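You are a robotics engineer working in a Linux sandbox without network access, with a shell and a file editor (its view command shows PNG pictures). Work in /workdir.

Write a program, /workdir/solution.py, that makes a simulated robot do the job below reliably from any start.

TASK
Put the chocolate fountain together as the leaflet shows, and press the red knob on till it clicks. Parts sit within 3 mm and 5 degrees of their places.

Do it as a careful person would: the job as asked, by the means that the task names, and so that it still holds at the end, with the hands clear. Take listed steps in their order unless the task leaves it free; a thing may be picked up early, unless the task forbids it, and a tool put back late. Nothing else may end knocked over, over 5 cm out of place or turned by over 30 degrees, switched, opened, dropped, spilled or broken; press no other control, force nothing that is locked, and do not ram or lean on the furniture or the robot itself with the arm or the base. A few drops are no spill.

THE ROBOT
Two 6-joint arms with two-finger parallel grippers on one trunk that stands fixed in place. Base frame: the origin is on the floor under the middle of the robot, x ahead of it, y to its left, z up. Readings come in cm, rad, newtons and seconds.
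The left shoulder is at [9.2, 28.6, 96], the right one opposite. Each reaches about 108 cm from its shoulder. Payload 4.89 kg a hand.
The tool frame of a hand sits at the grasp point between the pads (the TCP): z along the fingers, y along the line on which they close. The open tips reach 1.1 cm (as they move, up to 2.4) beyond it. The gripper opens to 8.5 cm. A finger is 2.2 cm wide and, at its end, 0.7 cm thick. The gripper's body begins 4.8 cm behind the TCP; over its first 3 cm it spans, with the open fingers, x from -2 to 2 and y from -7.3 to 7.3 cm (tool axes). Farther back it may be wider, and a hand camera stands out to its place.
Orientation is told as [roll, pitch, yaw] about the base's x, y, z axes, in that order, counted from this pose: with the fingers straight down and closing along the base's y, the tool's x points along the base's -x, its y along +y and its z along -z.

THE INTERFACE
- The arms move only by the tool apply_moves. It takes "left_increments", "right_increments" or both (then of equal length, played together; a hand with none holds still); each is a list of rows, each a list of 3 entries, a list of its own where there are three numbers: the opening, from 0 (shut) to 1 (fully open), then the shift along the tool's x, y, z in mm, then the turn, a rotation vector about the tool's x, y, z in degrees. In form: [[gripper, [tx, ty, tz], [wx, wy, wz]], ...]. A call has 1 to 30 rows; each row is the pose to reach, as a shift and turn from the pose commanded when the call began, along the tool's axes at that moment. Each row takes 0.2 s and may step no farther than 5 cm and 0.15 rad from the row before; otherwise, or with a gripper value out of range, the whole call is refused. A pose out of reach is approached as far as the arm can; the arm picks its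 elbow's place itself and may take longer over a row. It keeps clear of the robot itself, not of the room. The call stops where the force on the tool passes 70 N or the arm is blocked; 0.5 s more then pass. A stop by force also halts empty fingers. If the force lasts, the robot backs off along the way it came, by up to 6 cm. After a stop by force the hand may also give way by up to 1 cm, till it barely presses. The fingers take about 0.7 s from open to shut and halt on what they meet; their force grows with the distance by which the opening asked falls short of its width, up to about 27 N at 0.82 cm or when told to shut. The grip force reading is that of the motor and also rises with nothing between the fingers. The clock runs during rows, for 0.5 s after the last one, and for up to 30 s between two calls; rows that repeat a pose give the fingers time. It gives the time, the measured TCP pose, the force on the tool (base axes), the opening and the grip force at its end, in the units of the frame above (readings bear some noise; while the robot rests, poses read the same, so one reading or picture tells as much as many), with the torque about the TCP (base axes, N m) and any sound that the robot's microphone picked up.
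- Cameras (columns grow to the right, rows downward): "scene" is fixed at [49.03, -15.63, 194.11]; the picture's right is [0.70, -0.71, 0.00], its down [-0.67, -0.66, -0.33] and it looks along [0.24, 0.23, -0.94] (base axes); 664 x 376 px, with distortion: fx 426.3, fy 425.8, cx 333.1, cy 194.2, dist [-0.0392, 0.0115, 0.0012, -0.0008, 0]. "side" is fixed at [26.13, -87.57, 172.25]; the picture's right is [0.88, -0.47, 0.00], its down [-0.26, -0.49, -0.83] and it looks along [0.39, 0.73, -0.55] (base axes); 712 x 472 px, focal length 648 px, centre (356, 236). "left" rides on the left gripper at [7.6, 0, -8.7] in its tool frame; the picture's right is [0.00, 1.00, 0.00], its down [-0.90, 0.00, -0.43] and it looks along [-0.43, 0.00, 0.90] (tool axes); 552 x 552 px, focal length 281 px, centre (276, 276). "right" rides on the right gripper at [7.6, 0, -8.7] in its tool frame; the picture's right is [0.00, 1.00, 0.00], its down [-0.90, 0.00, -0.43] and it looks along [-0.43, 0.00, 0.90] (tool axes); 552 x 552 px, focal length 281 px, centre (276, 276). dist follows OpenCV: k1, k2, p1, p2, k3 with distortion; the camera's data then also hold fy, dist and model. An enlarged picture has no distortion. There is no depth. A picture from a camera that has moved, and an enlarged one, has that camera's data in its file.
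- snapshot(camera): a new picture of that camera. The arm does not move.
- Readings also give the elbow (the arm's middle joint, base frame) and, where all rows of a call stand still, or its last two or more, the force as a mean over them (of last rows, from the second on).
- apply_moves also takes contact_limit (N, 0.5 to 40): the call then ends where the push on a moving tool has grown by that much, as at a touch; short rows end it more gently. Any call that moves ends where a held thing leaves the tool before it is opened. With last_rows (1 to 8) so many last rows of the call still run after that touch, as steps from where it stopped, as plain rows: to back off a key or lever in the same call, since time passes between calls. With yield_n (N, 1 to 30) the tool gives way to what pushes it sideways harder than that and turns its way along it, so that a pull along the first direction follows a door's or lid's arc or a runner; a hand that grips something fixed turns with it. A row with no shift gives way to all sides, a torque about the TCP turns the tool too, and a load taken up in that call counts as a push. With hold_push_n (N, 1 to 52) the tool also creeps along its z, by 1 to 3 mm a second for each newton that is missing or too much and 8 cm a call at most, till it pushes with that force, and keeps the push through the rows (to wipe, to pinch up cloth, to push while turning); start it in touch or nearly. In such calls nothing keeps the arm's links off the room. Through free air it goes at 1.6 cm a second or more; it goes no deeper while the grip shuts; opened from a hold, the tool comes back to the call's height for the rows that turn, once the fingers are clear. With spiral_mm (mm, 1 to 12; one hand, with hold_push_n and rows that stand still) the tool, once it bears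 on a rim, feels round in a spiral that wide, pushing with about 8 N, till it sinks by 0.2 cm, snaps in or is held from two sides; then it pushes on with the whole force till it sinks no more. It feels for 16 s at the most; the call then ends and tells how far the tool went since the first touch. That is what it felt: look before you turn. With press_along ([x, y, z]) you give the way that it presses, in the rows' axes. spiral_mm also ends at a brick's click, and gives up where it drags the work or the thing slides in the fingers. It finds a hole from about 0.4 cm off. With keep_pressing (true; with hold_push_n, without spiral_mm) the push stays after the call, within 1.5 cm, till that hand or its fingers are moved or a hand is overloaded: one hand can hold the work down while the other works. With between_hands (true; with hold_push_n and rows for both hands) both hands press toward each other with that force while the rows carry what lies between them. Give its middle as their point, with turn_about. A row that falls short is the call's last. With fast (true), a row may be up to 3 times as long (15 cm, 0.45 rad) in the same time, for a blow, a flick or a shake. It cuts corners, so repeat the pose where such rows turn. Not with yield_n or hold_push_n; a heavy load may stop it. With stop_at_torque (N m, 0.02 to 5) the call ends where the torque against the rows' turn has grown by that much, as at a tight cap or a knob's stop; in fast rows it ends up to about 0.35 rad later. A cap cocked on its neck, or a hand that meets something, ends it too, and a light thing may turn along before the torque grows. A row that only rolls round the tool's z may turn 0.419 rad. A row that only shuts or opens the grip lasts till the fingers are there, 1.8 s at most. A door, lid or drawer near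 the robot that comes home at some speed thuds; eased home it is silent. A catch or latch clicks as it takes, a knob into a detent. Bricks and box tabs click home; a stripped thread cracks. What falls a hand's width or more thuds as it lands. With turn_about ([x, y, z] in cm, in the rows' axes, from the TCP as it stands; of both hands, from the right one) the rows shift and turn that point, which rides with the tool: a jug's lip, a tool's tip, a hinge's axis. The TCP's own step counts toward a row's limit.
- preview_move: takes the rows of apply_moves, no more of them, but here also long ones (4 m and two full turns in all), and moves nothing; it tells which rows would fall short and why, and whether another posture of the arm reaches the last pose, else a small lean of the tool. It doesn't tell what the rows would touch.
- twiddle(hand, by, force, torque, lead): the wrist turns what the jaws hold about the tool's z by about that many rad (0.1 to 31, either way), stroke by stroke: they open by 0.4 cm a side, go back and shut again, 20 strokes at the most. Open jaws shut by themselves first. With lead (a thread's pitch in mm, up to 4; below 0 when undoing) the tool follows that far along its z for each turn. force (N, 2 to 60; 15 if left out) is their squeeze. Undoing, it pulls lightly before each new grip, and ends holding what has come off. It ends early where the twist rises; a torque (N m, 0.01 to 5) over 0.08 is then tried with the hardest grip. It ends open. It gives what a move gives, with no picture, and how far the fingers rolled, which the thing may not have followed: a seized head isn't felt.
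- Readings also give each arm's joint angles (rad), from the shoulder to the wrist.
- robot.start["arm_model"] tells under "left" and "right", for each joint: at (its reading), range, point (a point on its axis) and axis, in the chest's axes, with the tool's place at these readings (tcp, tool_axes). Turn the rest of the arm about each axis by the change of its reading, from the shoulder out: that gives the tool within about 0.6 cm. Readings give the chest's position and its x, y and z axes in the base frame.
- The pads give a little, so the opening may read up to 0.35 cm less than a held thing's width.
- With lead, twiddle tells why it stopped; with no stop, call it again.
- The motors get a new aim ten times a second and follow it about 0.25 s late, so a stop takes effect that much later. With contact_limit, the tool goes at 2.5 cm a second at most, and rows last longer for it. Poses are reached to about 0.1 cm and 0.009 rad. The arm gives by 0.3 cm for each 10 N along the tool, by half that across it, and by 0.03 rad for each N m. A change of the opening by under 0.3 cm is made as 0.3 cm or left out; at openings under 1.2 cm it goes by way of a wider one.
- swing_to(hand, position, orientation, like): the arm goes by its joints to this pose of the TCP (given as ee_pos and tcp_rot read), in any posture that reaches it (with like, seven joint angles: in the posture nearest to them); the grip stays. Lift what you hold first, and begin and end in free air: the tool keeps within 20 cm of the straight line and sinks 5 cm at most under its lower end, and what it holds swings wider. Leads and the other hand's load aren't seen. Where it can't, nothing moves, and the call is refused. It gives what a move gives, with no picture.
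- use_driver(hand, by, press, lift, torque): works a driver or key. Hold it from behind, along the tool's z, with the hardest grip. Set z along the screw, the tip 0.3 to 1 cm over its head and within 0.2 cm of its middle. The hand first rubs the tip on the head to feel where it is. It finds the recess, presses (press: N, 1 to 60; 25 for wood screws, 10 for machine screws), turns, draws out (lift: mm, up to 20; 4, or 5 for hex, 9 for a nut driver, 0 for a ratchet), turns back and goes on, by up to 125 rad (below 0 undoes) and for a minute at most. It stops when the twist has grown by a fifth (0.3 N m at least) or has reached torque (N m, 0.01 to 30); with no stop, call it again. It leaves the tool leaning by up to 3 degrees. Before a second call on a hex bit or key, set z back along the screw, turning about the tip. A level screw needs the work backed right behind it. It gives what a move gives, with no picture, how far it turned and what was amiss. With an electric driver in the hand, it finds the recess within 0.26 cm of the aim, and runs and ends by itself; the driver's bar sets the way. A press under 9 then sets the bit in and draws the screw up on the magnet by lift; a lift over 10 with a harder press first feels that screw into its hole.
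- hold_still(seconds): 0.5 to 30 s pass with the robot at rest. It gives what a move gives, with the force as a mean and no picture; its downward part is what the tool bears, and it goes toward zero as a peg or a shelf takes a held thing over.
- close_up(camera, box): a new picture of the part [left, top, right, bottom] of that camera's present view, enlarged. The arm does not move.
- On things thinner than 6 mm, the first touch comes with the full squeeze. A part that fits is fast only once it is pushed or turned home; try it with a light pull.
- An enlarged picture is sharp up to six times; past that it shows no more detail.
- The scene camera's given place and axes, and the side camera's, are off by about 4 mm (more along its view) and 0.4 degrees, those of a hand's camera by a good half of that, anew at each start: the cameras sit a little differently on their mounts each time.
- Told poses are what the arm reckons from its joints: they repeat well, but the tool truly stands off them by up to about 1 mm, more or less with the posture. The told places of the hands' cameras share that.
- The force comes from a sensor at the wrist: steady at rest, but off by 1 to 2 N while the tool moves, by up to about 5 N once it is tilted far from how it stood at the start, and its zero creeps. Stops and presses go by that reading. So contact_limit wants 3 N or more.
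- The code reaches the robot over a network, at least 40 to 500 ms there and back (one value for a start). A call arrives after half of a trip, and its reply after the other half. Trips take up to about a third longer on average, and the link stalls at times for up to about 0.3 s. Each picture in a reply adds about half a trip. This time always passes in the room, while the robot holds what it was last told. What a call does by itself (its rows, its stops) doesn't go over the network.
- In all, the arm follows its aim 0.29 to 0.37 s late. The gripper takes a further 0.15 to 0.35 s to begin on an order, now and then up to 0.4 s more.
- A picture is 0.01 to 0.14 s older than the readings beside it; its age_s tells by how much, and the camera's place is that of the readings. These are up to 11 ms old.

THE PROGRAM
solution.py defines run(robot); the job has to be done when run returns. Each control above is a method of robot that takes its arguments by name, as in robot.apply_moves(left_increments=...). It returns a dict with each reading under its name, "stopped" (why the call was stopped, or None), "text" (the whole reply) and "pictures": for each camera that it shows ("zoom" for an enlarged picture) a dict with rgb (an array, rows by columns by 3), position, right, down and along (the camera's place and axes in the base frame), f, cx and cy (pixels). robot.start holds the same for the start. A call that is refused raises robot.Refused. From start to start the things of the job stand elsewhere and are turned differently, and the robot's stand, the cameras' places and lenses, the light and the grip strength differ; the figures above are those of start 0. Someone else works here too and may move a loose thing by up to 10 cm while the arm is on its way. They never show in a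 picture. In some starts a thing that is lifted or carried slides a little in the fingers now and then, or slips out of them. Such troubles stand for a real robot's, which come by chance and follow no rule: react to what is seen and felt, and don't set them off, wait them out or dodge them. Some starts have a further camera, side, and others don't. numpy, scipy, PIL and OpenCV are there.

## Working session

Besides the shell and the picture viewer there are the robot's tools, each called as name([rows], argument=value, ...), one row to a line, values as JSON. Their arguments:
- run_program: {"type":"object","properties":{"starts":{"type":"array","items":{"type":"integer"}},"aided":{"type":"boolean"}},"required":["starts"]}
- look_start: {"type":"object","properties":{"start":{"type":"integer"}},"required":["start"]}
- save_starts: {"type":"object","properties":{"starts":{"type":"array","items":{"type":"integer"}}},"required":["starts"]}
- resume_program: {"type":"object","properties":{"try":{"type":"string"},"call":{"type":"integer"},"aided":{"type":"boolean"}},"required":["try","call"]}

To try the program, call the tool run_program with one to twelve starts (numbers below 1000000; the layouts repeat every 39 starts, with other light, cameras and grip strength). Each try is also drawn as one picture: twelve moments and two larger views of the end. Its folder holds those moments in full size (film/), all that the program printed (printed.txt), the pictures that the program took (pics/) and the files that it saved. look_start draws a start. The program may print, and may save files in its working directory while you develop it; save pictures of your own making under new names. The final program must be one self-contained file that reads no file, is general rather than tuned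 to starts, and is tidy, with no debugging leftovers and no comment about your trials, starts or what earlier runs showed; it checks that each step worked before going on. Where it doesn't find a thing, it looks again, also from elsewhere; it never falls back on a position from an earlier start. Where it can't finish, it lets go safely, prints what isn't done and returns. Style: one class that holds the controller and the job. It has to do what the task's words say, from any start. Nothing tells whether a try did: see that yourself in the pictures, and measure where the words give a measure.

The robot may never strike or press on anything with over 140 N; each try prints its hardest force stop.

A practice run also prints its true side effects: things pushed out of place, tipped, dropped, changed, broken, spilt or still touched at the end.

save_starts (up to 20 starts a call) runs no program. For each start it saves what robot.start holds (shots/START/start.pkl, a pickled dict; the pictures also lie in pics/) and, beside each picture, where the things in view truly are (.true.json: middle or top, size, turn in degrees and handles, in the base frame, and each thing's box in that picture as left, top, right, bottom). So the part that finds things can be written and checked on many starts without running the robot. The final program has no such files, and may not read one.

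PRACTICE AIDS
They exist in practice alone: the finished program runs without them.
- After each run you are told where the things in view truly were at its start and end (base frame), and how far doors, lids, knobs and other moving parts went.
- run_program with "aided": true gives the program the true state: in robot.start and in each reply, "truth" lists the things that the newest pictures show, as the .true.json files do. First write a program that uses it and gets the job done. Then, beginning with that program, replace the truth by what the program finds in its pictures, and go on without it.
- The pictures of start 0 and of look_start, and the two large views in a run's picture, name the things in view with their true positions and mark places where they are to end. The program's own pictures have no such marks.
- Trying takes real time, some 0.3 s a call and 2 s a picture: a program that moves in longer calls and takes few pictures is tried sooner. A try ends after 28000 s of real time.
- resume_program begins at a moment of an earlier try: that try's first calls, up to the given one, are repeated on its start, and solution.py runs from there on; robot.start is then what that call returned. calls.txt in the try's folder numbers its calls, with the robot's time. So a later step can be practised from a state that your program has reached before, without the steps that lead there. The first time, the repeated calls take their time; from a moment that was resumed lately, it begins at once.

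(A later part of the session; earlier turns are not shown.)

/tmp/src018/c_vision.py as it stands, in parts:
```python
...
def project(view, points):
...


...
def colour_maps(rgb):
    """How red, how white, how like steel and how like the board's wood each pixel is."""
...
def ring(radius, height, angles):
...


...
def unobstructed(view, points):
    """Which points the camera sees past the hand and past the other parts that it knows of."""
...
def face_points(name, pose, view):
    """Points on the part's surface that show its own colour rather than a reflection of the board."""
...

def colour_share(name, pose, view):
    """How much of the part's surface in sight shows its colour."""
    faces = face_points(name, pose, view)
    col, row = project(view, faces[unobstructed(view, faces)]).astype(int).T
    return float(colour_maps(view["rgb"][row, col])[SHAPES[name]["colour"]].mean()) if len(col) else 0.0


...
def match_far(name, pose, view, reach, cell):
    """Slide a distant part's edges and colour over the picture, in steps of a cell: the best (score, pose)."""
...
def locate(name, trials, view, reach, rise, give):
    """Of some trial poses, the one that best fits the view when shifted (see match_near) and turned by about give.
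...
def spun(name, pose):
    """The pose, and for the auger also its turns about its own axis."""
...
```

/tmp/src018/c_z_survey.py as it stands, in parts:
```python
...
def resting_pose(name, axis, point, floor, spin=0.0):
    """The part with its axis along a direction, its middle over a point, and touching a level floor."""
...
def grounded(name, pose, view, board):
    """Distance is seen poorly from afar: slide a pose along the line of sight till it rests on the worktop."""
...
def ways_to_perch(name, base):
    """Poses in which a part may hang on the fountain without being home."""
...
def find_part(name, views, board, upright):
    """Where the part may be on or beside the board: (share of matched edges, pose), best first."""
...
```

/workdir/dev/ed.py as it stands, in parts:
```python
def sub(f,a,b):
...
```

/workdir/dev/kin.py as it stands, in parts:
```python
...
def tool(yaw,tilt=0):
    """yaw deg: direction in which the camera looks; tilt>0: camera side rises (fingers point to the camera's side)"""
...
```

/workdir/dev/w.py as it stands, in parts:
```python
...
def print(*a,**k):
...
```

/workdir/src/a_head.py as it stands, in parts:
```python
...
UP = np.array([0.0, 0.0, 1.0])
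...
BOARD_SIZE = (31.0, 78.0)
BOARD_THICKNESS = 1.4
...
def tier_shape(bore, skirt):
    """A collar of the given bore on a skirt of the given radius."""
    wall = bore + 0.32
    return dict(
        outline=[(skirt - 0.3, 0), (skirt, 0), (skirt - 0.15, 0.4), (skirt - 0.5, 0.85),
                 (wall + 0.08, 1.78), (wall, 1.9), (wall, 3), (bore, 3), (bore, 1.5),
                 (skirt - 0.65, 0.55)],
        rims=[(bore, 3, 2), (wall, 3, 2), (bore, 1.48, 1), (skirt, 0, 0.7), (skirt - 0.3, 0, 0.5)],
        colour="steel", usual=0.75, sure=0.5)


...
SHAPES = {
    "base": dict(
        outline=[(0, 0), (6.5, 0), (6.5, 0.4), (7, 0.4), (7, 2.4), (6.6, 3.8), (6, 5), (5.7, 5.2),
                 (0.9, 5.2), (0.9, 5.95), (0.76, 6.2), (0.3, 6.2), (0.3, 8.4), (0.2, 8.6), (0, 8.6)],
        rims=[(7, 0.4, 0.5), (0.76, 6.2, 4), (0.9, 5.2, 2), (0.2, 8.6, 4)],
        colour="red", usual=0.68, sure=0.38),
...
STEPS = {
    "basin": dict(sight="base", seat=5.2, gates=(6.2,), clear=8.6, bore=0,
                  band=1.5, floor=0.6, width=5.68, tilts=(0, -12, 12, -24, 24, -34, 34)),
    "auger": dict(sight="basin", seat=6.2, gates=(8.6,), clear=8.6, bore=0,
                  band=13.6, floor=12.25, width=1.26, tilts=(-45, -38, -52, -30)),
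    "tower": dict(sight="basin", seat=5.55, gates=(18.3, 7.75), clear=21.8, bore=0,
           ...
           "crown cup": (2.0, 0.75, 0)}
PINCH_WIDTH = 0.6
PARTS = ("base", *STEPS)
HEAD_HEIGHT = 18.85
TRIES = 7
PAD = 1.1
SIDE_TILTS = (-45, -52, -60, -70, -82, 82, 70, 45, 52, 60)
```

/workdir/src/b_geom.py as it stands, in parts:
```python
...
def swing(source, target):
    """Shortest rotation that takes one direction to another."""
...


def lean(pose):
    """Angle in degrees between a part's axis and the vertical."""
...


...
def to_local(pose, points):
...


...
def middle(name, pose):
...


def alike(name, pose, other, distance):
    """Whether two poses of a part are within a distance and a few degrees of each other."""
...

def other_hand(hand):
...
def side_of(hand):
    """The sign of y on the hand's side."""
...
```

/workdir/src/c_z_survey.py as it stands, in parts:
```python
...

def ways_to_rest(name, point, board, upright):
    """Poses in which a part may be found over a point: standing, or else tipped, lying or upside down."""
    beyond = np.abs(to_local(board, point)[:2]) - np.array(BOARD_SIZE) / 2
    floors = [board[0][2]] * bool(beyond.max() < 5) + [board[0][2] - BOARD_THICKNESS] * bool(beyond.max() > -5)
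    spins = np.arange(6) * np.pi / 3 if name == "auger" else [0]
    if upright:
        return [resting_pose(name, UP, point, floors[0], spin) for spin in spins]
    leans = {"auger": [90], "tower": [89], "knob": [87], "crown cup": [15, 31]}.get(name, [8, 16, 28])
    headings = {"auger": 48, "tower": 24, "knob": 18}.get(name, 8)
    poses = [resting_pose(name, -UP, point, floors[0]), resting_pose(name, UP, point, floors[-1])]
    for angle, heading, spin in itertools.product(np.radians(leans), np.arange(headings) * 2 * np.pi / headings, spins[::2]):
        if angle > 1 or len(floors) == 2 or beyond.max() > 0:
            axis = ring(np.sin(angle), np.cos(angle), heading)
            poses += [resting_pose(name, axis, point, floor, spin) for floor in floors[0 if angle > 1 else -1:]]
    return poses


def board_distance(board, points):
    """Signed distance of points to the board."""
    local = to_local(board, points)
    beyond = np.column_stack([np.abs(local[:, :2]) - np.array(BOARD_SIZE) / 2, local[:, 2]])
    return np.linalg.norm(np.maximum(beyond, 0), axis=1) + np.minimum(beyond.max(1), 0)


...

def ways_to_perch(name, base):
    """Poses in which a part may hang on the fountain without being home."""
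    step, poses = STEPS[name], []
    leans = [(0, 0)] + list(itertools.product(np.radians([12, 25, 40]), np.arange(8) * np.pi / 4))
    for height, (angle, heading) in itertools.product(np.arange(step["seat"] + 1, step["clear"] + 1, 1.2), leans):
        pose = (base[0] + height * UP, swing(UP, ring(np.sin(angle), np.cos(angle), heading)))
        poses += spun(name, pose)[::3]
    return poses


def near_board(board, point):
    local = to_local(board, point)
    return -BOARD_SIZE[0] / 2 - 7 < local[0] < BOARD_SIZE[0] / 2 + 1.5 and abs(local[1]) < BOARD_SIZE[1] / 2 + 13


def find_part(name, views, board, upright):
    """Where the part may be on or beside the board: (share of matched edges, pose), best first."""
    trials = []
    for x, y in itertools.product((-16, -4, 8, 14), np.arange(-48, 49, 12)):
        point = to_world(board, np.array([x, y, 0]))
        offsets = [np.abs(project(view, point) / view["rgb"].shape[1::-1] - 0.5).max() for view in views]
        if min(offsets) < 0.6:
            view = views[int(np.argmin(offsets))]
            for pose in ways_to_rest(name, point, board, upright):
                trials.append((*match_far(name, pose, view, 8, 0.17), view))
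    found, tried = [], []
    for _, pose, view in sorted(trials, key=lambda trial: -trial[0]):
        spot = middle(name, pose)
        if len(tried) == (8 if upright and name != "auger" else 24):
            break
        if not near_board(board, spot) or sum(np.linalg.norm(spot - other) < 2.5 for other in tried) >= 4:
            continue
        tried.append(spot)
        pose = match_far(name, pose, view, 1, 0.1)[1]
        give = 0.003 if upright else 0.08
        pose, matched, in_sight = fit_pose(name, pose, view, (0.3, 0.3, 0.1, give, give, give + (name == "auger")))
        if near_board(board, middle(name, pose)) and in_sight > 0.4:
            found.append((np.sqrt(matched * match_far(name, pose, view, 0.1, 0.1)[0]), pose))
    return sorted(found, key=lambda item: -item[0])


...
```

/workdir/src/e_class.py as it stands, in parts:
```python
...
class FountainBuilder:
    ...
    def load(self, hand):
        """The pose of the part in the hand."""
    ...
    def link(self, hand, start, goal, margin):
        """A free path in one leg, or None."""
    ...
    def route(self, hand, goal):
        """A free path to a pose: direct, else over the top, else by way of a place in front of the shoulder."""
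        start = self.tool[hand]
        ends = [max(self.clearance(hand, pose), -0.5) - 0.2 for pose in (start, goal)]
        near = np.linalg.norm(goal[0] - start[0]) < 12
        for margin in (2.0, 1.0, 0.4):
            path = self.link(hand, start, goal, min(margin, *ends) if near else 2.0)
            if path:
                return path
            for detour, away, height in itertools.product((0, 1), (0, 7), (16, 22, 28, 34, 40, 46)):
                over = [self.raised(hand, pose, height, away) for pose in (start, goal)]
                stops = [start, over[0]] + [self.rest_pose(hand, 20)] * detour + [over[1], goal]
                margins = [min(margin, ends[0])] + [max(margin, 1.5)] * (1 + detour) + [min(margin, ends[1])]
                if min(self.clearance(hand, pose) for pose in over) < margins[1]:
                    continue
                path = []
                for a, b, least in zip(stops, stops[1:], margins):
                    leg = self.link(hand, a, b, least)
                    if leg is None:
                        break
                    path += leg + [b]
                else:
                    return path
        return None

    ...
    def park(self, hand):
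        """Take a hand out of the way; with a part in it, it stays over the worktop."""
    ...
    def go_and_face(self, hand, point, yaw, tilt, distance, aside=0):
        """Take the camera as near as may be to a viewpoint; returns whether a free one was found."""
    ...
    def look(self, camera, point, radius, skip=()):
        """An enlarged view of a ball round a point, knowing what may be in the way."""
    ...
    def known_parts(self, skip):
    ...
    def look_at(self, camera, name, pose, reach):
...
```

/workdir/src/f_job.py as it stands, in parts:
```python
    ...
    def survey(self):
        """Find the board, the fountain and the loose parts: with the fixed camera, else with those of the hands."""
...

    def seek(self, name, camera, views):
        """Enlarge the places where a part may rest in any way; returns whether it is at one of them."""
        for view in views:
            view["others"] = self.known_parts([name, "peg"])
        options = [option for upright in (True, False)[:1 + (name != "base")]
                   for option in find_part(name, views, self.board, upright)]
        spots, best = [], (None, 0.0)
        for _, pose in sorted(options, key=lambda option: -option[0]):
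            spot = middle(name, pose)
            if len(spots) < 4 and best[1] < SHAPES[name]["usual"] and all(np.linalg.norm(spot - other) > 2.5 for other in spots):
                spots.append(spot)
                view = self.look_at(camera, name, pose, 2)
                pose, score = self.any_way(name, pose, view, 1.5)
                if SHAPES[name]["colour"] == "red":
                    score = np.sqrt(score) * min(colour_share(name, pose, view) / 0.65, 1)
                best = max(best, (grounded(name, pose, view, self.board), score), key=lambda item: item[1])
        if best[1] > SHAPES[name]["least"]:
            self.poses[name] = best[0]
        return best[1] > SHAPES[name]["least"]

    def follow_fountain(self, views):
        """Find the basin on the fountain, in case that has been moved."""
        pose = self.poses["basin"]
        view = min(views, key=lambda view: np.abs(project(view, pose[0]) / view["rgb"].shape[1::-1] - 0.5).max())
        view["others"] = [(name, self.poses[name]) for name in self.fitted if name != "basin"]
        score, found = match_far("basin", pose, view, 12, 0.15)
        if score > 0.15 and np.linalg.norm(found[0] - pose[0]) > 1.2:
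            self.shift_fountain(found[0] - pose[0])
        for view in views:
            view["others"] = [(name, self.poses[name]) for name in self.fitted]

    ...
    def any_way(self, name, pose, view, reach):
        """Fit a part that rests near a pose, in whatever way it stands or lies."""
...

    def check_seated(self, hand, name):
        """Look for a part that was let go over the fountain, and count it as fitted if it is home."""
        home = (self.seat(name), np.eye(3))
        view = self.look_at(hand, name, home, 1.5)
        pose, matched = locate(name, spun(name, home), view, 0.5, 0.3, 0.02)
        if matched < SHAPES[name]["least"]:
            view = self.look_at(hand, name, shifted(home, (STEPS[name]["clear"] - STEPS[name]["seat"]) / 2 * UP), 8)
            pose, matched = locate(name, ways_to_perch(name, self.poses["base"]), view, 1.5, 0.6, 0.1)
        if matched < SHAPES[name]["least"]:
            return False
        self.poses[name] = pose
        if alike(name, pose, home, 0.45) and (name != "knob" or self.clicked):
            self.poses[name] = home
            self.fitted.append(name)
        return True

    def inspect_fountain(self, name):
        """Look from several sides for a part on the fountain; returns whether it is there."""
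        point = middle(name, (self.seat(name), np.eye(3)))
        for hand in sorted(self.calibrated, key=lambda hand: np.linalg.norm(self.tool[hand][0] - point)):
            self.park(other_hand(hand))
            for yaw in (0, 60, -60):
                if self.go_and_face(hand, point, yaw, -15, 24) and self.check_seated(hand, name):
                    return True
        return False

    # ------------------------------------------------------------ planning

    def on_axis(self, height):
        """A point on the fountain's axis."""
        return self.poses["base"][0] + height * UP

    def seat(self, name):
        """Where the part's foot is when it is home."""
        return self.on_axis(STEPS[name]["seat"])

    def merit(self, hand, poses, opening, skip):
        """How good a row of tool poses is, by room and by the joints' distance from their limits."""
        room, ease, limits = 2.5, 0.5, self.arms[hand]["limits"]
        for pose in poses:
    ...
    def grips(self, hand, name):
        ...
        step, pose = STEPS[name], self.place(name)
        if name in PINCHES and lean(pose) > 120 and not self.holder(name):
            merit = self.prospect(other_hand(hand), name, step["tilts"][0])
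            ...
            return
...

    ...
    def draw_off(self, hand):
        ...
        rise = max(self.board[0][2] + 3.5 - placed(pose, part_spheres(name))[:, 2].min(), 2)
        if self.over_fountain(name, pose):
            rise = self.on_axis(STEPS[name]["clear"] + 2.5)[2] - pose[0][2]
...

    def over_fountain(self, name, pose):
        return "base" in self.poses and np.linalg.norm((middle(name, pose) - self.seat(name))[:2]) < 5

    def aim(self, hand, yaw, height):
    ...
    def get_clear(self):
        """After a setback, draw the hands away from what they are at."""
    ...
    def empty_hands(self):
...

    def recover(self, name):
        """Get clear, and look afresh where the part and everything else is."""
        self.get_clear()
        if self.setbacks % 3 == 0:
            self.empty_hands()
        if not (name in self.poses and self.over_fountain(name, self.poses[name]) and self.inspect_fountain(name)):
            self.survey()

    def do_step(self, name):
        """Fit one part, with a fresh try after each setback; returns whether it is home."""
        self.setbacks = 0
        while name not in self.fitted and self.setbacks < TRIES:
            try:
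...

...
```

View /tmp/k.png

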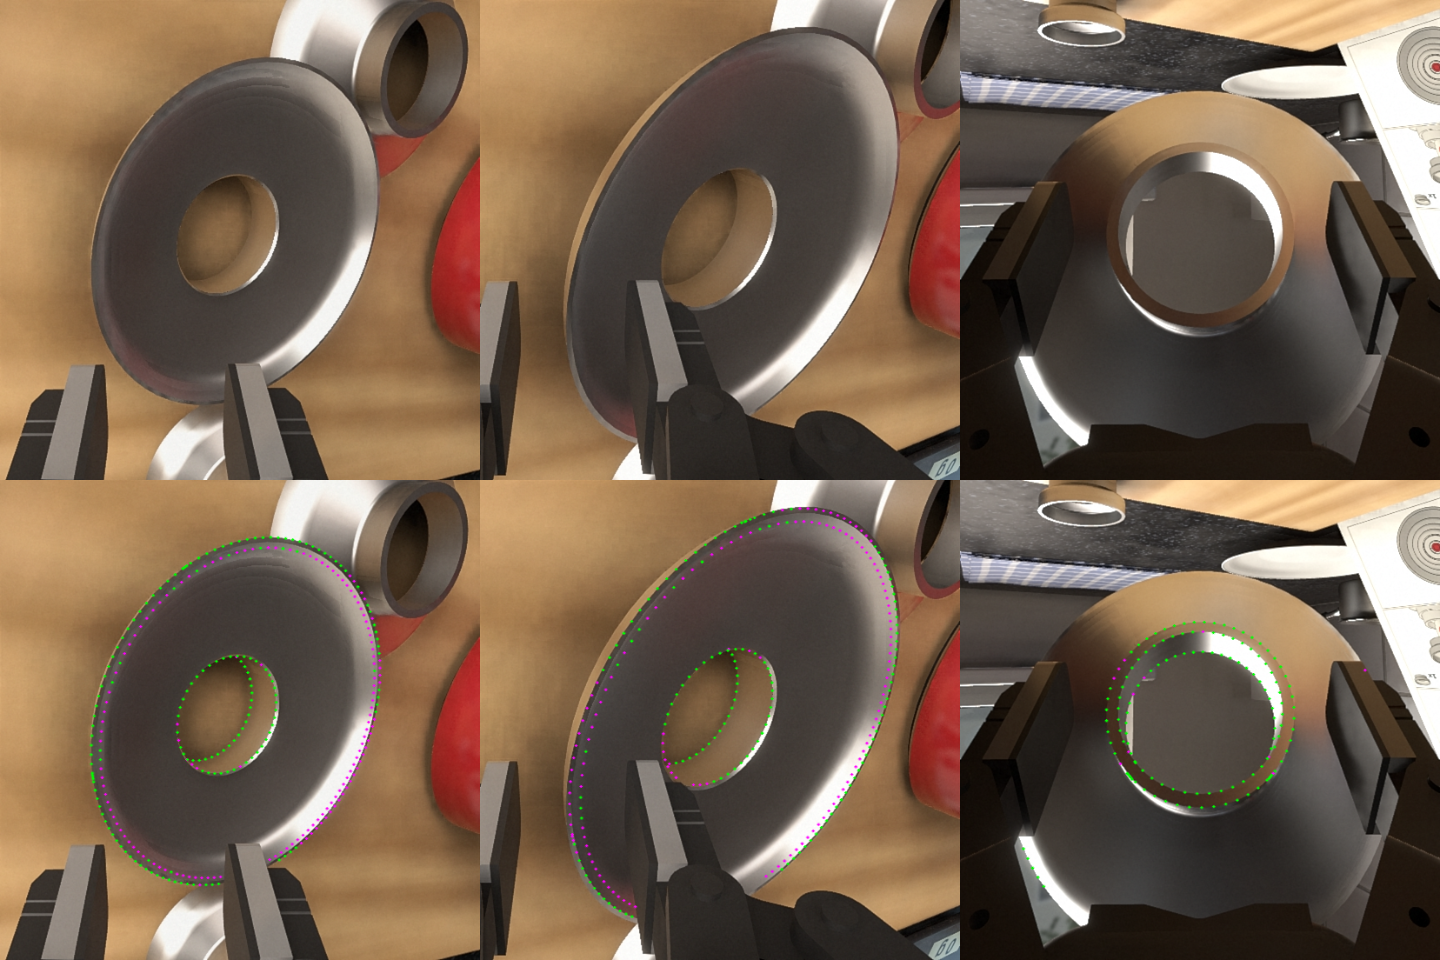

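```bash
cd /workdir; python3 - <<'E'
exec(open('dev/ed.py').read())
sub('a_head.py','''        outline=[(skirt - 0.3, 0), (skirt, 0), (skirt - 0.15, 0.4), (skirt - 0.5, 0.85),
                 (wall + 0.08, 1.78), (wall, 1.9), (wall, 3), (bore, 3), (bore, 1.5),
                 (skirt - 0.65, 0.55)],
        rims=[(bore, 3, 2), (wall, 3, 2), (bore, 1.48, 1), (skirt, 0, 0.7), (skirt - 0.3, 0, 0.5)],
''','''        outline=[(skirt - 0.2, 0), (skirt, 0), (skirt - 0.15, 0.4), (skirt - 0.5, 0.85), (wall + 0.08, 1.78),
                 (wall, 1.9), (wall, 3), (bore, 3), (bore, 1.5), (skirt - 0.62, 0.6)],
        rims=[(bore, 3, 2), (wall, 3, 2), (bore, 1.48, 1), (skirt, 0, 0.7)],
''')
sub('c_vision.py','''def colour_share(name, pose, view):
    """How much of the part's surface in sight shows its colour."""
    faces = face_points(name, pose, view)
    col, row = project(view, faces[unobstructed(view, faces)]).astype(int).T
    return float(colour_maps(view["rgb"][row, col])[SHAPES[name]["colour"]].mean()) if len(col) else 0.0
''','''def conviction(name, pose, matched, view):
    """How sure a find is: by its matched edges, but for a red part mostly by its colour."""
    if SHAPES[name]["colour"] != "red":
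        return matched
    faces = face_points(name, pose, view)
    col, row = project(view, faces[unobstructed(view, faces)]).astype(int).T
    return np.sqrt(matched) * min(colour_maps(view["rgb"][row, col])["red"].sum() / (0.65 * len(col) + 1), 1)
''')
s=open('src/c_z_survey.py').read()
a=s.index('def ways_to_rest'); b=s.index('def board_distance')
s=s[:a]+'''def tilted_axes(name, leans):
    """Directions all round at some angles (degrees) to the vertical, as close together as the part's length needs."""
    count = {"auger": 48, "tower": 24, "knob": 18}.get(name, 10)
    return [ring(np.sin(angle), np.cos(angle), heading * 2 * np.pi / count)
            for angle in np.radians(leans) for heading in range(count)]


def ways_to_rest(name, point, board, upright):
    """Poses in which a part may be found over a point: standing, or else lying, upside down or tipped at an edge."""
    beyond = np.max(np.abs(to_local(board, point)[:2]) - np.array(BOARD_SIZE) / 2)
    floors = [board[0][2]] * bool(beyond < 5) + [board[0][2] - BOARD_THICKNESS] * bool(beyond > -5)
    spins = np.arange(6) * np.pi / 3 if name == "auger" else [0]
    if upright:
        return [resting_pose(name, UP, point, floors[0], spin) for spin in spins]
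    poses = [resting_pose(name, -UP, point, floors[0]), resting_pose(name, UP, point, floors[-1])]
    for axis, floor, spin in itertools.product(tilted_axes(name, LYING.get(name, [])), floors, spins[::2]):
        poses.append(resting_pose(name, axis, point, floor, spin))
    if beyond > -5 and SHAPES[name]["radius"] > 2.5:
        poses += [resting_pose(name, axis, point, floors[-1]) for axis in tilted_axes(name, (12, 28))]
    return poses


'''+s[b:]
a=s.index('def ways_to_perch'); b=s.index('def near_board')
s=s[:a]+'''def ways_to_perch(name, base):
    """Poses in which a part may be on the fountain without being home: threaded on it, or lying in the basin."""
    step = STEPS[name]
    threaded = itertools.product(np.arange(step["seat"] + 1, step["clear"] + 1, 1.5), [UP] + tilted_axes("", (15, 35)))
    poses = [pose for height, axis in threaded for pose in spun(name, (base[0] + height * UP, swing(UP, axis)))[::4]]
    for angle, axis in itertools.product(np.arange(5) * 1.26, [UP, -UP] + tilted_axes(name, (30, 60, 90, 120, 150))):
        poses.append(resting_pose(name, axis, base[0] + ring(6, 0, angle), base[0][2] + RIM_HEIGHT))
    return poses


'''+s[b:]
open('src/c_z_survey.py','w').write(s)
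sub('c_z_survey.py','''            found.append((np.sqrt(matched * match_far(name, pose, view, 0.1, 0.1)[0]), pose))
''','''            score = np.sqrt(matched * match_far(name, pose, view, 0.1, 0.1)[0])
            found.append((score, grounded(name, pose, view, board)))
''')
sub('a_head.py','''PINCH_WIDTH = 0.6
''','''PINCH_WIDTH = 0.6
# The angles to the vertical, in degrees, at which parts can lie on their sides.
LYING = {"auger": [90], "tower": [89], "medium tier": [131], "small tier": [122], "crown cup": [69], "knob": [87]}
RIM_HEIGHT = 7.8
''')
s=open('src/f_job.py').read()
a=s.index('    def seek'); b=s.index('    def follow_fountain')
s=s[:a]+'''    def seek(self, name, camera, views):
        """Enlarge the places where a part may rest in any way; returns whether it is at one of them."""
        for view in views:
            view["others"] = self.known_parts([name, "peg"])
        best = (None, 0.0)
        for upright, count in ((True, 2), (False, 4))[:1 + (name != "base")]:
            spots = []
            for _, pose in find_part(name, views, self.board, upright) if best[1] < SHAPES[name]["usual"] else ():
                spot = middle(name, pose)
                if len(spots) == count or best[1] >= SHAPES[name]["usual"]:
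                    break
                if all(np.linalg.norm(spot - other) > 2.5 for other in spots):
                    spots.append(spot)
                    view = self.look_at(camera, name, pose, 2)
                    pose, matched = self.any_way(name, pose, view, 1.5)
                    found = grounded(name, pose, view, self.board), conviction(name, pose, matched, view)
                    best = max(best, found, key=lambda item: item[1])
        if best[1] > SHAPES[name]["least"]:
            self.poses[name] = best[0]
        return best[1] > SHAPES[name]["least"]

'''+s[b:]
a=s.index('    def check_seated'); b=s.index('    # ------------------------------------------------------------ planning')
s=s[:a]+'''    def check_seated(self, hand, name):
        """Look for a part at its seat, and count it as fitted if it is right home; returns whether it is there."""
        home = (self.seat(name), np.eye(3))
        pose, matched = locate(name, spun(name, home), self.look_at(hand, name, home, 1.5), 0.5, 0.3, 0.02)
        if matched < SHAPES[name]["least"]:
            return False
        self.poses[name] = pose
        if alike(name, pose, home, 0.45) and (name != "knob" or self.clicked):
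            self.poses[name] = home
            self.fitted.append(name)
        return True

    def check_perched(self, hand, name, guesses):
        """Look for a part anywhere on the fountain; returns whether this view bears out what an earlier one showed."""
        view, enough = self.look(hand, self.on_axis(13), 13, [name]), SHAPES[name]["usual"] - 0.05
        for guess in guesses:
            pose, matched = locate(name, [guess], self.look_at(hand, name, guess, 2), 1.5, 1.5, 0.12)
            if conviction(name, pose, matched, view) > enough:
                self.poses[name] = pose
                return True
        rough = [match_far(name, pose, view, 4, 0.17) for pose in ways_to_perch(name, self.poses["base"])]
        trials = [pose for _, pose in sorted(rough, key=lambda item: -item[0])[:36]]
        pose, matched = locate(name, trials, view, 0.5, 1, 0.12)
        if conviction(name, pose, matched, view) > enough - 0.1:
            guesses.append(pose)
        return False

    def inspect_fountain(self, name):
        """Look from several sides for a part on the fountain; returns whether it is there."""
        point, guesses = self.on_axis(13), []
        for hand in sorted(self.calibrated, key=lambda hand: np.linalg.norm(self.tool[hand][0] - point)):
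            self.park(other_hand(hand))
            for yaw in (0, 50 * side_of(hand), -50 * side_of(hand), -100 * side_of(hand)):
                if self.go_and_face(hand, point, yaw, -5, 28) and (
                        self.check_seated(hand, name) or self.check_perched(hand, name, guesses)):
                    return True
        return False

'''+s[b:]
a=s.index('    def recover'); b=s.index('    def do_step')
s=s[:a]+'''    def recover(self, name):
        """Get clear, and look afresh where the part and everything else is."""
        self.get_clear()
        if self.setbacks % 3 == 0:
            self.empty_hands()
        let_go_there = name in self.poses and self.off_axis(name, self.poses[name]) < 2
        if not (let_go_there and self.inspect_fountain(name)):
            self.survey()
            if name not in self.poses and not self.held and "base" in self.poses:
                self.inspect_fountain(name)

'''+s[b:]
open('src/f_job.py','w').write(s)
sub('f_job.py','''    def over_fountain(self, name, pose):
        return "base" in self.poses and np.linalg.norm((middle(name, pose) - self.seat(name))[:2]) < 5
''','''    def off_axis(self, name, pose):
        """How far a part's middle is from the fountain's axis."""
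        return np.linalg.norm((middle(name, pose) - self.seat(name))[:2]) if "base" in self.poses else np.inf
''')
sub('f_job.py','if self.over_fountain(name, pose):','if self.off_axis(name, pose) < 4:')
sub('f_job.py','lean(pose) > 120 and','lean(pose) > 100 and')
sub('e_class.py','''        """A free path to a pose: direct, else over the top, else by way of a place in front of the shoulder."""''','''        """A free path to a pose: direct (with a load, only if near), else over the top, else by way of the front."""''')
sub('e_class.py','''            path = self.link(hand, start, goal, min(margin, *ends) if near else 2.0)
''','''            path = (near or hand not in self.held) and self.link(hand, start, goal, min(margin, *ends) if near else 2.0)
''')
E
python3 - <<'E'
exec(open('/workdir/dev/lib.py').read()); exec(open('/workdir/dev/ds.py').read())
for f in ('019_start16/ov/069','019_start16/ov/071','019_start16/ov/093','019_start4/ov/035','019_start16/ov/065'):
    name,pose,v=load(dict(f=f'runs/{f}.pkl')); p,m=locate(name,[pose],v,.5,.3,.05); print(f,round(m,2),p[0],lean(p).round(1))
print({n:len(ways_to_perch(n,(np.zeros(3),np.eye(3)))) for n in STEPS})
E
sed -n '/\[254\] Setback/,/\[337\]/p' runs/019_start5/log.txt | grep -E "knob m0\.[4-9]|survey" | cut -c1-130 | head
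```

```text
019_start16/ov/069 0.84 [ 77.009 -23.1    94.358] 180.0
019_start16/ov/071 0.73 [ 77.029 -22.912  94.167] 179.4
019_start16/ov/093 0.95 [ 69.829 -22.204 105.721] 112.1
019_start4/ov/035 0.91 [ 72.585 -36.77   94.389] 179.8
019_start16/ov/065 0.9 [ 77.424 -22.61   93.761] 179.6
{'basin': 323, 'auger': 1336, 'tower': 841, 'large tier': 449, 'medium tier': 407, 'small tier': 386, 'crown cup': 323, 'knob': 481}
  check_seated(25) #80 knob m0.40 s1.00 foot [ 72.75   8.1  112.89] lean 12.1 err [-4.18 -5.98 13.47] ttilt 64
  check_seated(25) #82 knob m0.44 s1.00 foot [ 70.08   8.24 113.16] lean 10.9 err [-7.19 -6.05 13.74] ttilt 64
  check_seated(25) #84 knob m0.54 s1.00 foot [ 71.09  11.58 112.27] lean 16.6 err [-6.26 -2.48 12.83] ttilt 64
  check_seated(25) #86 knob m0.44 s1.00 foot [ 70.9    8.48 113.46] lean 43.1 err [-6.88 -5.73 13.79] ttilt 64
  check_seated(25) #88 knob m0.45 s1.00 foot [ 72.04   8.19 113.23] lean 41.4 err [-5.58 -6.42 13.58] ttilt 64
  check_seated(25) #90 knob m0.40 s0.99 foot [ 73.55   9.92 112.61] lean 6.6 err [-3.59 -4.17 13.21] ttilt 64
  any_way(40) #95 knob m0.47 s1.00 foot [55.8  24.94 92.58] lean 85.5 err [-20.3   10.74  -7.74] ttilt 64
  any_way(22) #99 knob m0.45 s0.21 foot [85.12 -3.68 92.21] lean 86.8 err [  7.13 -18.33  -8.13] ttilt 64
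  any_way(40) #102 knob m0.42 s1.00 foot [59.3  -9.96 92.68] lean 94.3 err [-18.8  -24.16  -7.8 ] ttilt 64
  any_way(40) #103 knob m0.40 s1.00 foot [ 57.69 -13.86  91.35] lean 85.5 err [-18.42 -28.06  -8.98] ttilt 64
```

```bash
cd /workdir && ls -la . src dev && wc -l src/*.py && cat dev/mk.sh && ls /tmp/src018 2>/dev/null
```

```text
.:
total 136
drwxr-xr-x  9 agent agent  4096 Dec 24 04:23 .
drwxr-xr-x 22 root  root   4096 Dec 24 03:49 ..
drwxr-xr-x  2 agent agent  4096 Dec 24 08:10 __pycache__
drwxr-xr-x  2 agent agent  4096 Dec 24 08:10 dev
drwxr-xr-x  2 agent agent  4096 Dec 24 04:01 pics
drwxr-xr-x 58 agent agent  4096 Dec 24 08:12 runs
drwxr-xr-x 22 agent agent  4096 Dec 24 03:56 shots
-rw-r--r--  1 agent agent 99166 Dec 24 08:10 solution.py
drwxr-xr-x  2 agent agent  4096 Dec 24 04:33 src
drwxr-xr-x  3 agent agent  4096 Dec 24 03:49 start0

dev:
total 61788
drwxr-xr-x 2 agent agent     4096 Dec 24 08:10 .
drwxr-xr-x 9 agent agent     4096 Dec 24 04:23 ..
-rw-r--r-- 1 agent agent        0 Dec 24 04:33 KEEP
-rw-r--r-- 1 agent agent      238 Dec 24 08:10 PLAN
-rw-r--r-- 1 agent agent       39 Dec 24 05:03 RESUME
-rw-r--r-- 1 agent agent     2723 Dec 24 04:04 base.py
-rw-r--r-- 1 agent agent     1736 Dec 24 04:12 cal.pkl
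-rw-r--r-- 1 agent agent     3651 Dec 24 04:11 cal.py
-rw-r--r-- 1 agent agent      832 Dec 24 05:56 ds.py
-rw-r--r-- 1 agent agent      800 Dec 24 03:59 e1.py
-rw-r--r-- 1 agent agent     1506 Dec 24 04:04 e2.py
-rw-r--r-- 1 agent agent      599 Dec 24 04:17 e3.py
-rw-r--r-- 1 agent agent      871 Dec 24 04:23 e4.py
-rw-r--r-- 1 agent agent      132 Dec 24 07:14 ed.py
-rw-r--r-- 1 agent agent 63110534 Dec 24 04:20 fits.pkl
-rw-r--r-- 1 agent agent      920 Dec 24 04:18 grid.py
-rw-r--r-- 1 agent agent      346 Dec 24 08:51 k1.py
-rw-r--r-- 1 agent agent      645 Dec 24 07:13 k2.py
-rw-r--r-- 1 agent agent      262 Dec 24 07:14 k3.py
-rw-r--r-- 1 agent agent     1274 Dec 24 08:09 k4.py
-rw-r--r-- 1 agent agent     2251 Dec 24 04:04 kin.py
-rw-r--r-- 1 agent agent     1282 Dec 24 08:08 lib.py
-rw-r--r-- 1 agent agent      503 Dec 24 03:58 ls.py
-rwxr-xr-x 1 agent agent      159 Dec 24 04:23 mk.sh
-rw-r--r-- 1 agent agent      620 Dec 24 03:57 mont.py
-rw-r--r-- 1 agent agent      401 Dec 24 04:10 prof.py
-rw-r--r-- 1 agent agent     2825 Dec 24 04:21 refine.py
-rw-r--r-- 1 agent agent     2248 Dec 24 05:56 rims.py
-rw-r--r-- 1 agent agent     1600 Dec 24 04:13 rz.py
-rwxr-xr-x 1 agent agent      211 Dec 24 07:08 sum.sh
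-rw-r--r-- 1 agent agent      319 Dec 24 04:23 t1.py
-rw-r--r-- 1 agent agent     1070 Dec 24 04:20 t2.py
-rw-r--r-- 1 agent agent      913 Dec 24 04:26 t3.py
-rw-r--r-- 1 agent agent     1245 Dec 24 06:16 t4.py
-rw-r--r-- 1 agent agent     1102 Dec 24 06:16 t5.py
-rw-r--r-- 1 agent agent      421 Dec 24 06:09 t5s.py
-rw-r--r-- 1 agent agent     6474 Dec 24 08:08 w.py
-rw-r--r-- 1 agent agent      891 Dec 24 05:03 x1.py
-rw-r--r-- 1 agent agent     1322 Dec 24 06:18 x2.py
-rw-r--r-- 1 agent agent     2574 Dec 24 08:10 x3.py

src:
total 112
drwxr-xr-x 2 agent agent  4096 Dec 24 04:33 .
drwxr-xr-x 9 agent agent  4096 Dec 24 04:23 ..
-rw-r--r-- 1 agent agent  6652 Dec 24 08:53 a_head.py
-rw-r--r-- 1 agent agent  5154 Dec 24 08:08 b_geom.py
-rw-r--r-- 1 agent agent 17665 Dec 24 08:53 c_vision.py
-rw-r--r-- 1 agent agent  9106 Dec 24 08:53 c_z_survey.py
-rw-r--r-- 1 agent agent  7575 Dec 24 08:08 d_arm.py
-rw-r--r-- 1 agent agent 14576 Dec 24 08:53 e_class.py
-rw-r--r-- 1 agent agent 31008 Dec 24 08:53 f_job.py
  123 src/a_head.py
  134 src/b_geom.py
  328 src/c_vision.py
  166 src/c_z_survey.py
  137 src/d_arm.py
  284 src/e_class.py
  572 src/f_job.py
 1744 total
#!/bin/bash
cd /workdir; cat src/*.py > solution.py; for f in "$@"; do echo >> solution.py; cat dev/$f >> solution.py; done; python3 -m py_compile solution.py
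a_head.py
b_geom.py
c_vision.py
c_z_survey.py
d_arm.py
e_class.py
f_job.py
```

```bash
cd /workdir && cat src/a_head.py src/b_geom.py
```

```text
"""Assemble the chocolate fountain as its leaflet shows.

Every part is a body of revolution. It is found by matching the edges of its
known profile in the pictures, carried on paths that are checked against a
model of the worktop, lined up with the fountain by the camera of the hand
that holds it, and lowered by touch. Lengths are in cm, angles in rad unless
a name or a comment says otherwise. A pose is a pair (position, rotation); a
part's pose is the middle of its foot, with z along its axis.
"""
import functools
import itertools

import cv2
import numpy as np
from numpy.lib.stride_tricks import sliding_window_view
from scipy import ndimage
from scipy.optimize import least_squares, linear_sum_assignment
from scipy.spatial.distance import cdist
from scipy.spatial.transform import Rotation

UP = np.array([0.0, 0.0, 1.0])
FINGERS_DOWN = np.diag([-1.0, 1.0, -1.0])
HANDS = ("left", "right")
COLOURS = ("red", "white", "steel")
FULL_OPENING = 8.5
BOARD_SIZE = (31.0, 78.0)
BOARD_THICKNESS = 1.4
BOARD_HEIGHT = 91.4
CELL = 0.04
MARGIN = 90


def tier_shape(bore, skirt):
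    """A collar of the given bore on a skirt of the given radius."""
    wall = bore + 0.32
    return dict(
        outline=[(skirt - 0.2, 0), (skirt, 0), (skirt - 0.15, 0.4), (skirt - 0.5, 0.85), (wall + 0.08, 1.78),
                 (wall, 1.9), (wall, 3), (bore, 3), (bore, 1.5), (skirt - 0.62, 0.6)],
        rims=[(bore, 3, 2), (wall, 3, 2), (bore, 1.48, 1), (skirt, 0, 0.7)],
        colour="steel", usual=0.75, sure=0.5)


# outline: (radius, height) corners, anticlockwise; rims: (radius, height, weight) of sharp edges;
# usual: the share of its edges that a close view matches when the pose is right; sure: the score in a distant
# view that needs no closer look.
SHAPES = {
    "base": dict(
        outline=[(0, 0), (6.5, 0), (6.5, 0.4), (7, 0.4), (7, 2.4), (6.6, 3.8), (6, 5), (5.7, 5.2),
                 (0.9, 5.2), (0.9, 5.95), (0.76, 6.2), (0.3, 6.2), (0.3, 8.4), (0.2, 8.6), (0, 8.6)],
        rims=[(7, 0.4, 0.5), (0.76, 6.2, 4), (0.9, 5.2, 2), (0.2, 8.6, 4)],
        colour="red", usual=0.68, sure=0.38),
    "basin": dict(
        outline=[(0.94, 0), (5.5, 0), (8.44, 2.83), (7.93, 2.84), (5.3, 0.3), (2.84, 0.3), (2.84, 2.5),
                 (2.62, 2.55), (2.44, 2.3), (2.44, 0.3), (0.94, 0.3)],
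        rims=[(8.44, 2.83, 1), (7.93, 2.84, 1), (0.94, 0.3, 3), (2.83, 2.49, 1)],
        colour="steel", usual=0.78, sure=0.5),
    "auger": dict(
        outline=[(0.34, 0), (0.65, 0), (0.65, 2.4), (0.5, 2.4), (0.5, 12.65), (0.63, 12.65), (0.63, 14.5),
                 (0.55, 14.6), (0.3, 14.6), (0.3, 15.45), (0.2, 15.6), (0, 15.6), (0, 2.4), (0.34, 2.4)],
        rims=[(0.65, 0, 3), (0.53, 14.58, 2), (0.19, 15.55, 2)],
        flight=dict(radius=1.3, start=0.6, pitch=2.28, turns=5, thickness=0.16),
        colour="white", usual=0.66, sure=0.34),
    "tower": dict(
        outline=[(1.44, 0), (2.4, 0), (2.4, 4.13), (2.2, 4.13), (2.2, 7.13), (2, 7.13), (2, 10.02), (1.8, 10.02),
                 (1.8, 13), (1.44, 13)],
        rims=[(1.44, 13, 2), (1.8, 12.95, 2), (2, 10.02, 1), (1.8, 10.02, 1), (2.2, 7.13, 1), (2, 7.13, 1),
              (2.4, 4.13, 1), (2.2, 4.13, 1), (2.4, 0, 1), (1.44, 0, 0.5)],
        colour="steel", usual=0.6, sure=0.38),
    "large tier": tier_shape(2.24, 6.2),
    "medium tier": tier_shape(2.04, 5.0),
    "small tier": tier_shape(1.84, 3.9),
    "crown cup": dict(
        outline=[(1.84, 0), (2.2, 0), (2.2, 1), (2.74, 1.4), (2.8, 1.6), (2.8, 2.4), (2.6, 2.4), (2.55, 1.65),
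                 (1.44, 1.2), (1.44, 1), (1.84, 1)],
        rims=[(2.8, 2.4, 2), (2.6, 2.4, 2), (1.44, 1.2, 2), (1.44, 1, 0.5), (2.2, 0, 0.7), (1.84, 0, 0.7)],
        colour="steel", usual=0.8, sure=0.5),
    "knob": dict(
        outline=[(0.32, 0), (0.9, 0), (0.9, 1), (1, 1.3), (1, 1.7), (0.6, 2), (0, 2), (0, 1), (0.32, 1)],
        rims=[(0.99, 1.7, 2), (0.91, 0.98, 0.8), (0.89, 0, 1), (0.32, 0, 1)],
        colour="red", usual=0.72, sure=0.5),
    "auger's head": dict(
        outline=[(0, 0), (0.63, 0), (0.63, 1.85), (0.53, 1.93), (0.3, 1.93), (0.3, 2.76), (0.19, 2.9), (0, 2.9)],
        rims=[(0.53, 1.93, 1), (0.19, 2.9, 2)],
        colour="white", usual=0.6),
    "peg": dict(outline=[(0, 0), (0.35, 0), (0.35, 2), (0, 2)], usual=1),
}

# The leaflet's steps, in order. sight: the part by which the fountain's axis is found. seat, gates, clear: heights
# of the foot over the base's foot when it is home, where a close fit begins, and when it is free of the fountain.
# bore: height in it of the edge that enters first. band, floor, width: the best and the lowest height to grip it
# at, and its width there. tilts: of the tool, the best first.
STEPS = {
    "basin": dict(sight="base", seat=5.2, gates=(6.2,), clear=8.6, bore=0,
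                  band=1.5, floor=0.6, width=5.68, tilts=(0, -12, 12, -24, 24, -34, 34)),
    "auger": dict(sight="basin", seat=6.2, gates=(8.6,), clear=8.6, bore=0,
                  band=13.6, floor=12.25, width=1.26, tilts=(-45, -38, -52, -30)),
    "tower": dict(sight="basin", seat=5.55, gates=(18.3, 7.75), clear=21.8, bore=0,
                  band=11.5, floor=10.2, width=3.6, tilts=(-45, -52, -38, -60)),
    "large tier": dict(sight="tower", seat=8.35, gates=(17.15, 11.35), clear=21.8, bore=1.4,
                       band=2.5, floor=1.85, width=5.12, tilts=(60, 55, 66)),
    "medium tier": dict(sight="tower", seat=11.35, gates=(17.15, 14.2), clear=21.8, bore=1.4,
                        band=2.5, floor=1.85, width=4.72, tilts=(55, 60, 48, 66)),
    "small tier": dict(sight="tower", seat=14.2, gates=(17.15,), clear=21.8, bore=1.4,
                       band=2.5, floor=1.85, width=4.32, tilts=(50, 56, 42, 62)),
    "crown cup": dict(sight="tower", seat=17.75, gates=(18.55,), clear=21.8, bore=0,
                      band=2.0, floor=0.45, width=5.6, tilts=(42, 50, 32, 58, 20)),
    "knob": dict(sight="crown cup", seat=21.0, gates=(21.8,), clear=21.8, bore=0,
                 band=1.5, floor=0.3, width=2.0, tilts=(0, -15, 15, -30, 30, -45, 45)),
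}
# Where a part that lies upside down is pinched: radius and height of the fingertips, and their slope in degrees.
PINCHES = {"large tier": (5.7, 0.6, 30), "medium tier": (4.5, 0.6, 30), "small tier": (3.4, 0.6, 30),
           "crown cup": (2.0, 0.75, 0)}
PINCH_WIDTH = 0.6
# The angles to the vertical, in degrees, at which parts can lie on their sides.
LYING = {"auger": [90], "tower": [89], "medium tier": [131], "small tier": [122], "crown cup": [69], "knob": [87]}
RIM_HEIGHT = 7.8
PARTS = ("base", *STEPS)
HEAD_HEIGHT = 18.85
TRIES = 7
PAD = 1.1
SIDE_TILTS = (-45, -52, -60, -70, -82, 82, 70, 45, 52, 60)


# ---------------------------------------------------------------- geometry

def turn(vector):
    """Rotation matrix of a rotation vector."""
    return cv2.Rodrigues(np.asarray(vector, float))[0]


def turn_vector(matrix):
    """Rotation vector of a rotation matrix."""
    return Rotation.from_matrix(matrix).as_rotvec()


def unit(vectors):
    vectors = np.asarray(vectors, float)
    return vectors / np.maximum(np.linalg.norm(vectors, axis=-1, keepdims=True), 1e-9)


def swing(source, target):
    """Shortest rotation that takes one direction to another."""
    axis = np.cross(source, target)
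    angle = np.arctan2(np.linalg.norm(axis), np.dot(source, target))
    return turn(angle * (unit(axis) if np.linalg.norm(axis) > 1e-9 else np.array([1.0, 0, 0])))


def lean(pose):
    """Angle in degrees between a part's axis and the vertical."""
    return np.degrees(np.arccos(np.clip(pose[1][2, 2], -1, 1)))


def chain(outer, inner):
    return outer[0] + outer[1] @ inner[0], outer[1] @ inner[1]


def inverse(pose):
    return -pose[1].T @ pose[0], pose[1].T


def shifted(pose, offset):
    return pose[0] + offset, pose[1]


def to_world(pose, points):
    return points @ pose[1].T + pose[0]


def to_local(pose, points):
    return (points - pose[0]) @ pose[1]


def tool_axes(yaw, tilt):
    """Fingers down, tilted (degrees; above 0 the camera's side rises), then turned about the vertical."""
    return turn(np.radians(yaw) * UP) @ turn([0, np.radians(tilt), 0]) @ FINGERS_DOWN


def distance_table(outline):
    """Signed distance to an outline on a grid of (height, radius) with a margin of 2 cm."""
    corners = np.array(outline, float)
    width, height = np.ceil((corners.max(0) + (2, 4)) / CELL).astype(int)
    inside = np.zeros((height, width), np.uint8)
    cv2.fillPoly(inside, [np.round((corners + (0, 2)) / CELL * 16).astype(np.int32)], 1, shift=4)
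    cells = ndimage.distance_transform_edt(1 - inside) - np.maximum(ndimage.distance_transform_edt(inside) - 1, 0)
    return cells * CELL


def prepare_shape(shape):
    """Add sizes and distance tables; "hull" also covers what the outline leaves out."""
    shape["radius"], shape["height"] = np.max(shape["outline"], axis=0)
    shape["solid"] = shape["hull"] = distance_table(shape["outline"])
    flight = shape.get("flight")
    if flight:
        low, high = flight["start"], flight["start"] + flight["turns"] * flight["pitch"]
        shape["radius"] = flight["radius"]
        shape["hull"] = distance_table(shape["outline"][:2] + [(0.65, low), (shape["radius"], low),
                                       (shape["radius"], high), (0.5, high)] + shape["outline"][4:])
    shape["span"] = np.hypot(shape["radius"], shape["height"] / 2)
    shape["least"] = shape["usual"] - 0.17


for _shape in SHAPES.values():
    prepare_shape(_shape)


def table_distance(table, points):
    """Signed distance of points, given in a part's frame, to its surface."""
    col, row = np.hypot(points[..., 0], points[..., 1]) / CELL, (points[..., 2] + 2) / CELL
    near_col, near_row = np.minimum(col, table.shape[1] - 1), np.clip(row, 0, table.shape[0] - 1)
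    inner = table[(near_row + 0.5).astype(int), (near_col + 0.5).astype(int)]
    return inner + CELL * np.hypot(col - near_col, row - near_row)


def middle(name, pose):
    return pose[0] + pose[1][:, 2] * SHAPES[name]["height"] / 2


def alike(name, pose, other, distance):
    """Whether two poses of a part are within a distance and a few degrees of each other."""
    return (np.linalg.norm(middle(name, pose) - middle(name, other)) < distance
            and pose[1][:, 2] @ other[1][:, 2] > np.cos(np.radians(5)))


def other_hand(hand):
    return HANDS[hand == "left"]


def side_of(hand):
    """The sign of y on the hand's side."""
    return 1 if hand == "left" else -1


def tip_reach(opening):
    """How far the fingertips stand beyond the TCP."""
    return np.interp(opening, [0, 2, 3.5, 5.1, 7, 8.5], [2.4, 2.4, 2.3, 2.05, 1.6, 1.1])


@functools.lru_cache(maxsize=None)
def hand_spheres(opening):
    """Rows (x, y, z, radius) that cover the hand, in the tool frame."""
    half, tip = opening / 2, tip_reach(opening)
    side = [(x, half + 0.35, tip - z, 0.37) for x in (-0.8, -0.27, 0.27, 0.8) for z in np.linspace(0.3, 3.5, 7)]
    side += [(x, half + 0.9, tip - z, 0.5) for x in (-0.5, 0.5) for z in (1.1, 1.9, 2.7, 3.5)]
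    for share in np.linspace(0, 1, 7):
        y, z = np.array([half + 1, tip - 4.1]) * (1 - share) + np.array([1.27, -7.9]) * share
        side += [(x, y, z, 0.7) for x in (-1.3, 0, 1.3)]
    for share in np.linspace(0, 1, 4):
        y, z = np.array([half + 2.4, tip - 4.8]) * (1 - share) + np.array([6.2, tip - 9.2]) * share
        side += [(x, y, z, 1.0) for x in (-0.6, 0.6)]
    side += [(x, y, z, 1.1) for x in (-0.9, 0.9) for y, z in ((0.6, -5.8), (1.8, -6), (3.3, -8.2))]
    side += [(-4.4, 0.8, z, 1.3) for z in (-9, -11)]
    side = np.array(side)
    centre = [(0, 0, z, 4.0) for z in (-11.5, -14, -16.5, -19, -21.5)]
    centre += [(0, 0, -24.5, 5.0), (8.1, 0, -9.8, 1.9), (5.8, 0, -11.3, 1.0)]
    return np.vstack([side, side * (1, -1, 1, 1), centre])
```

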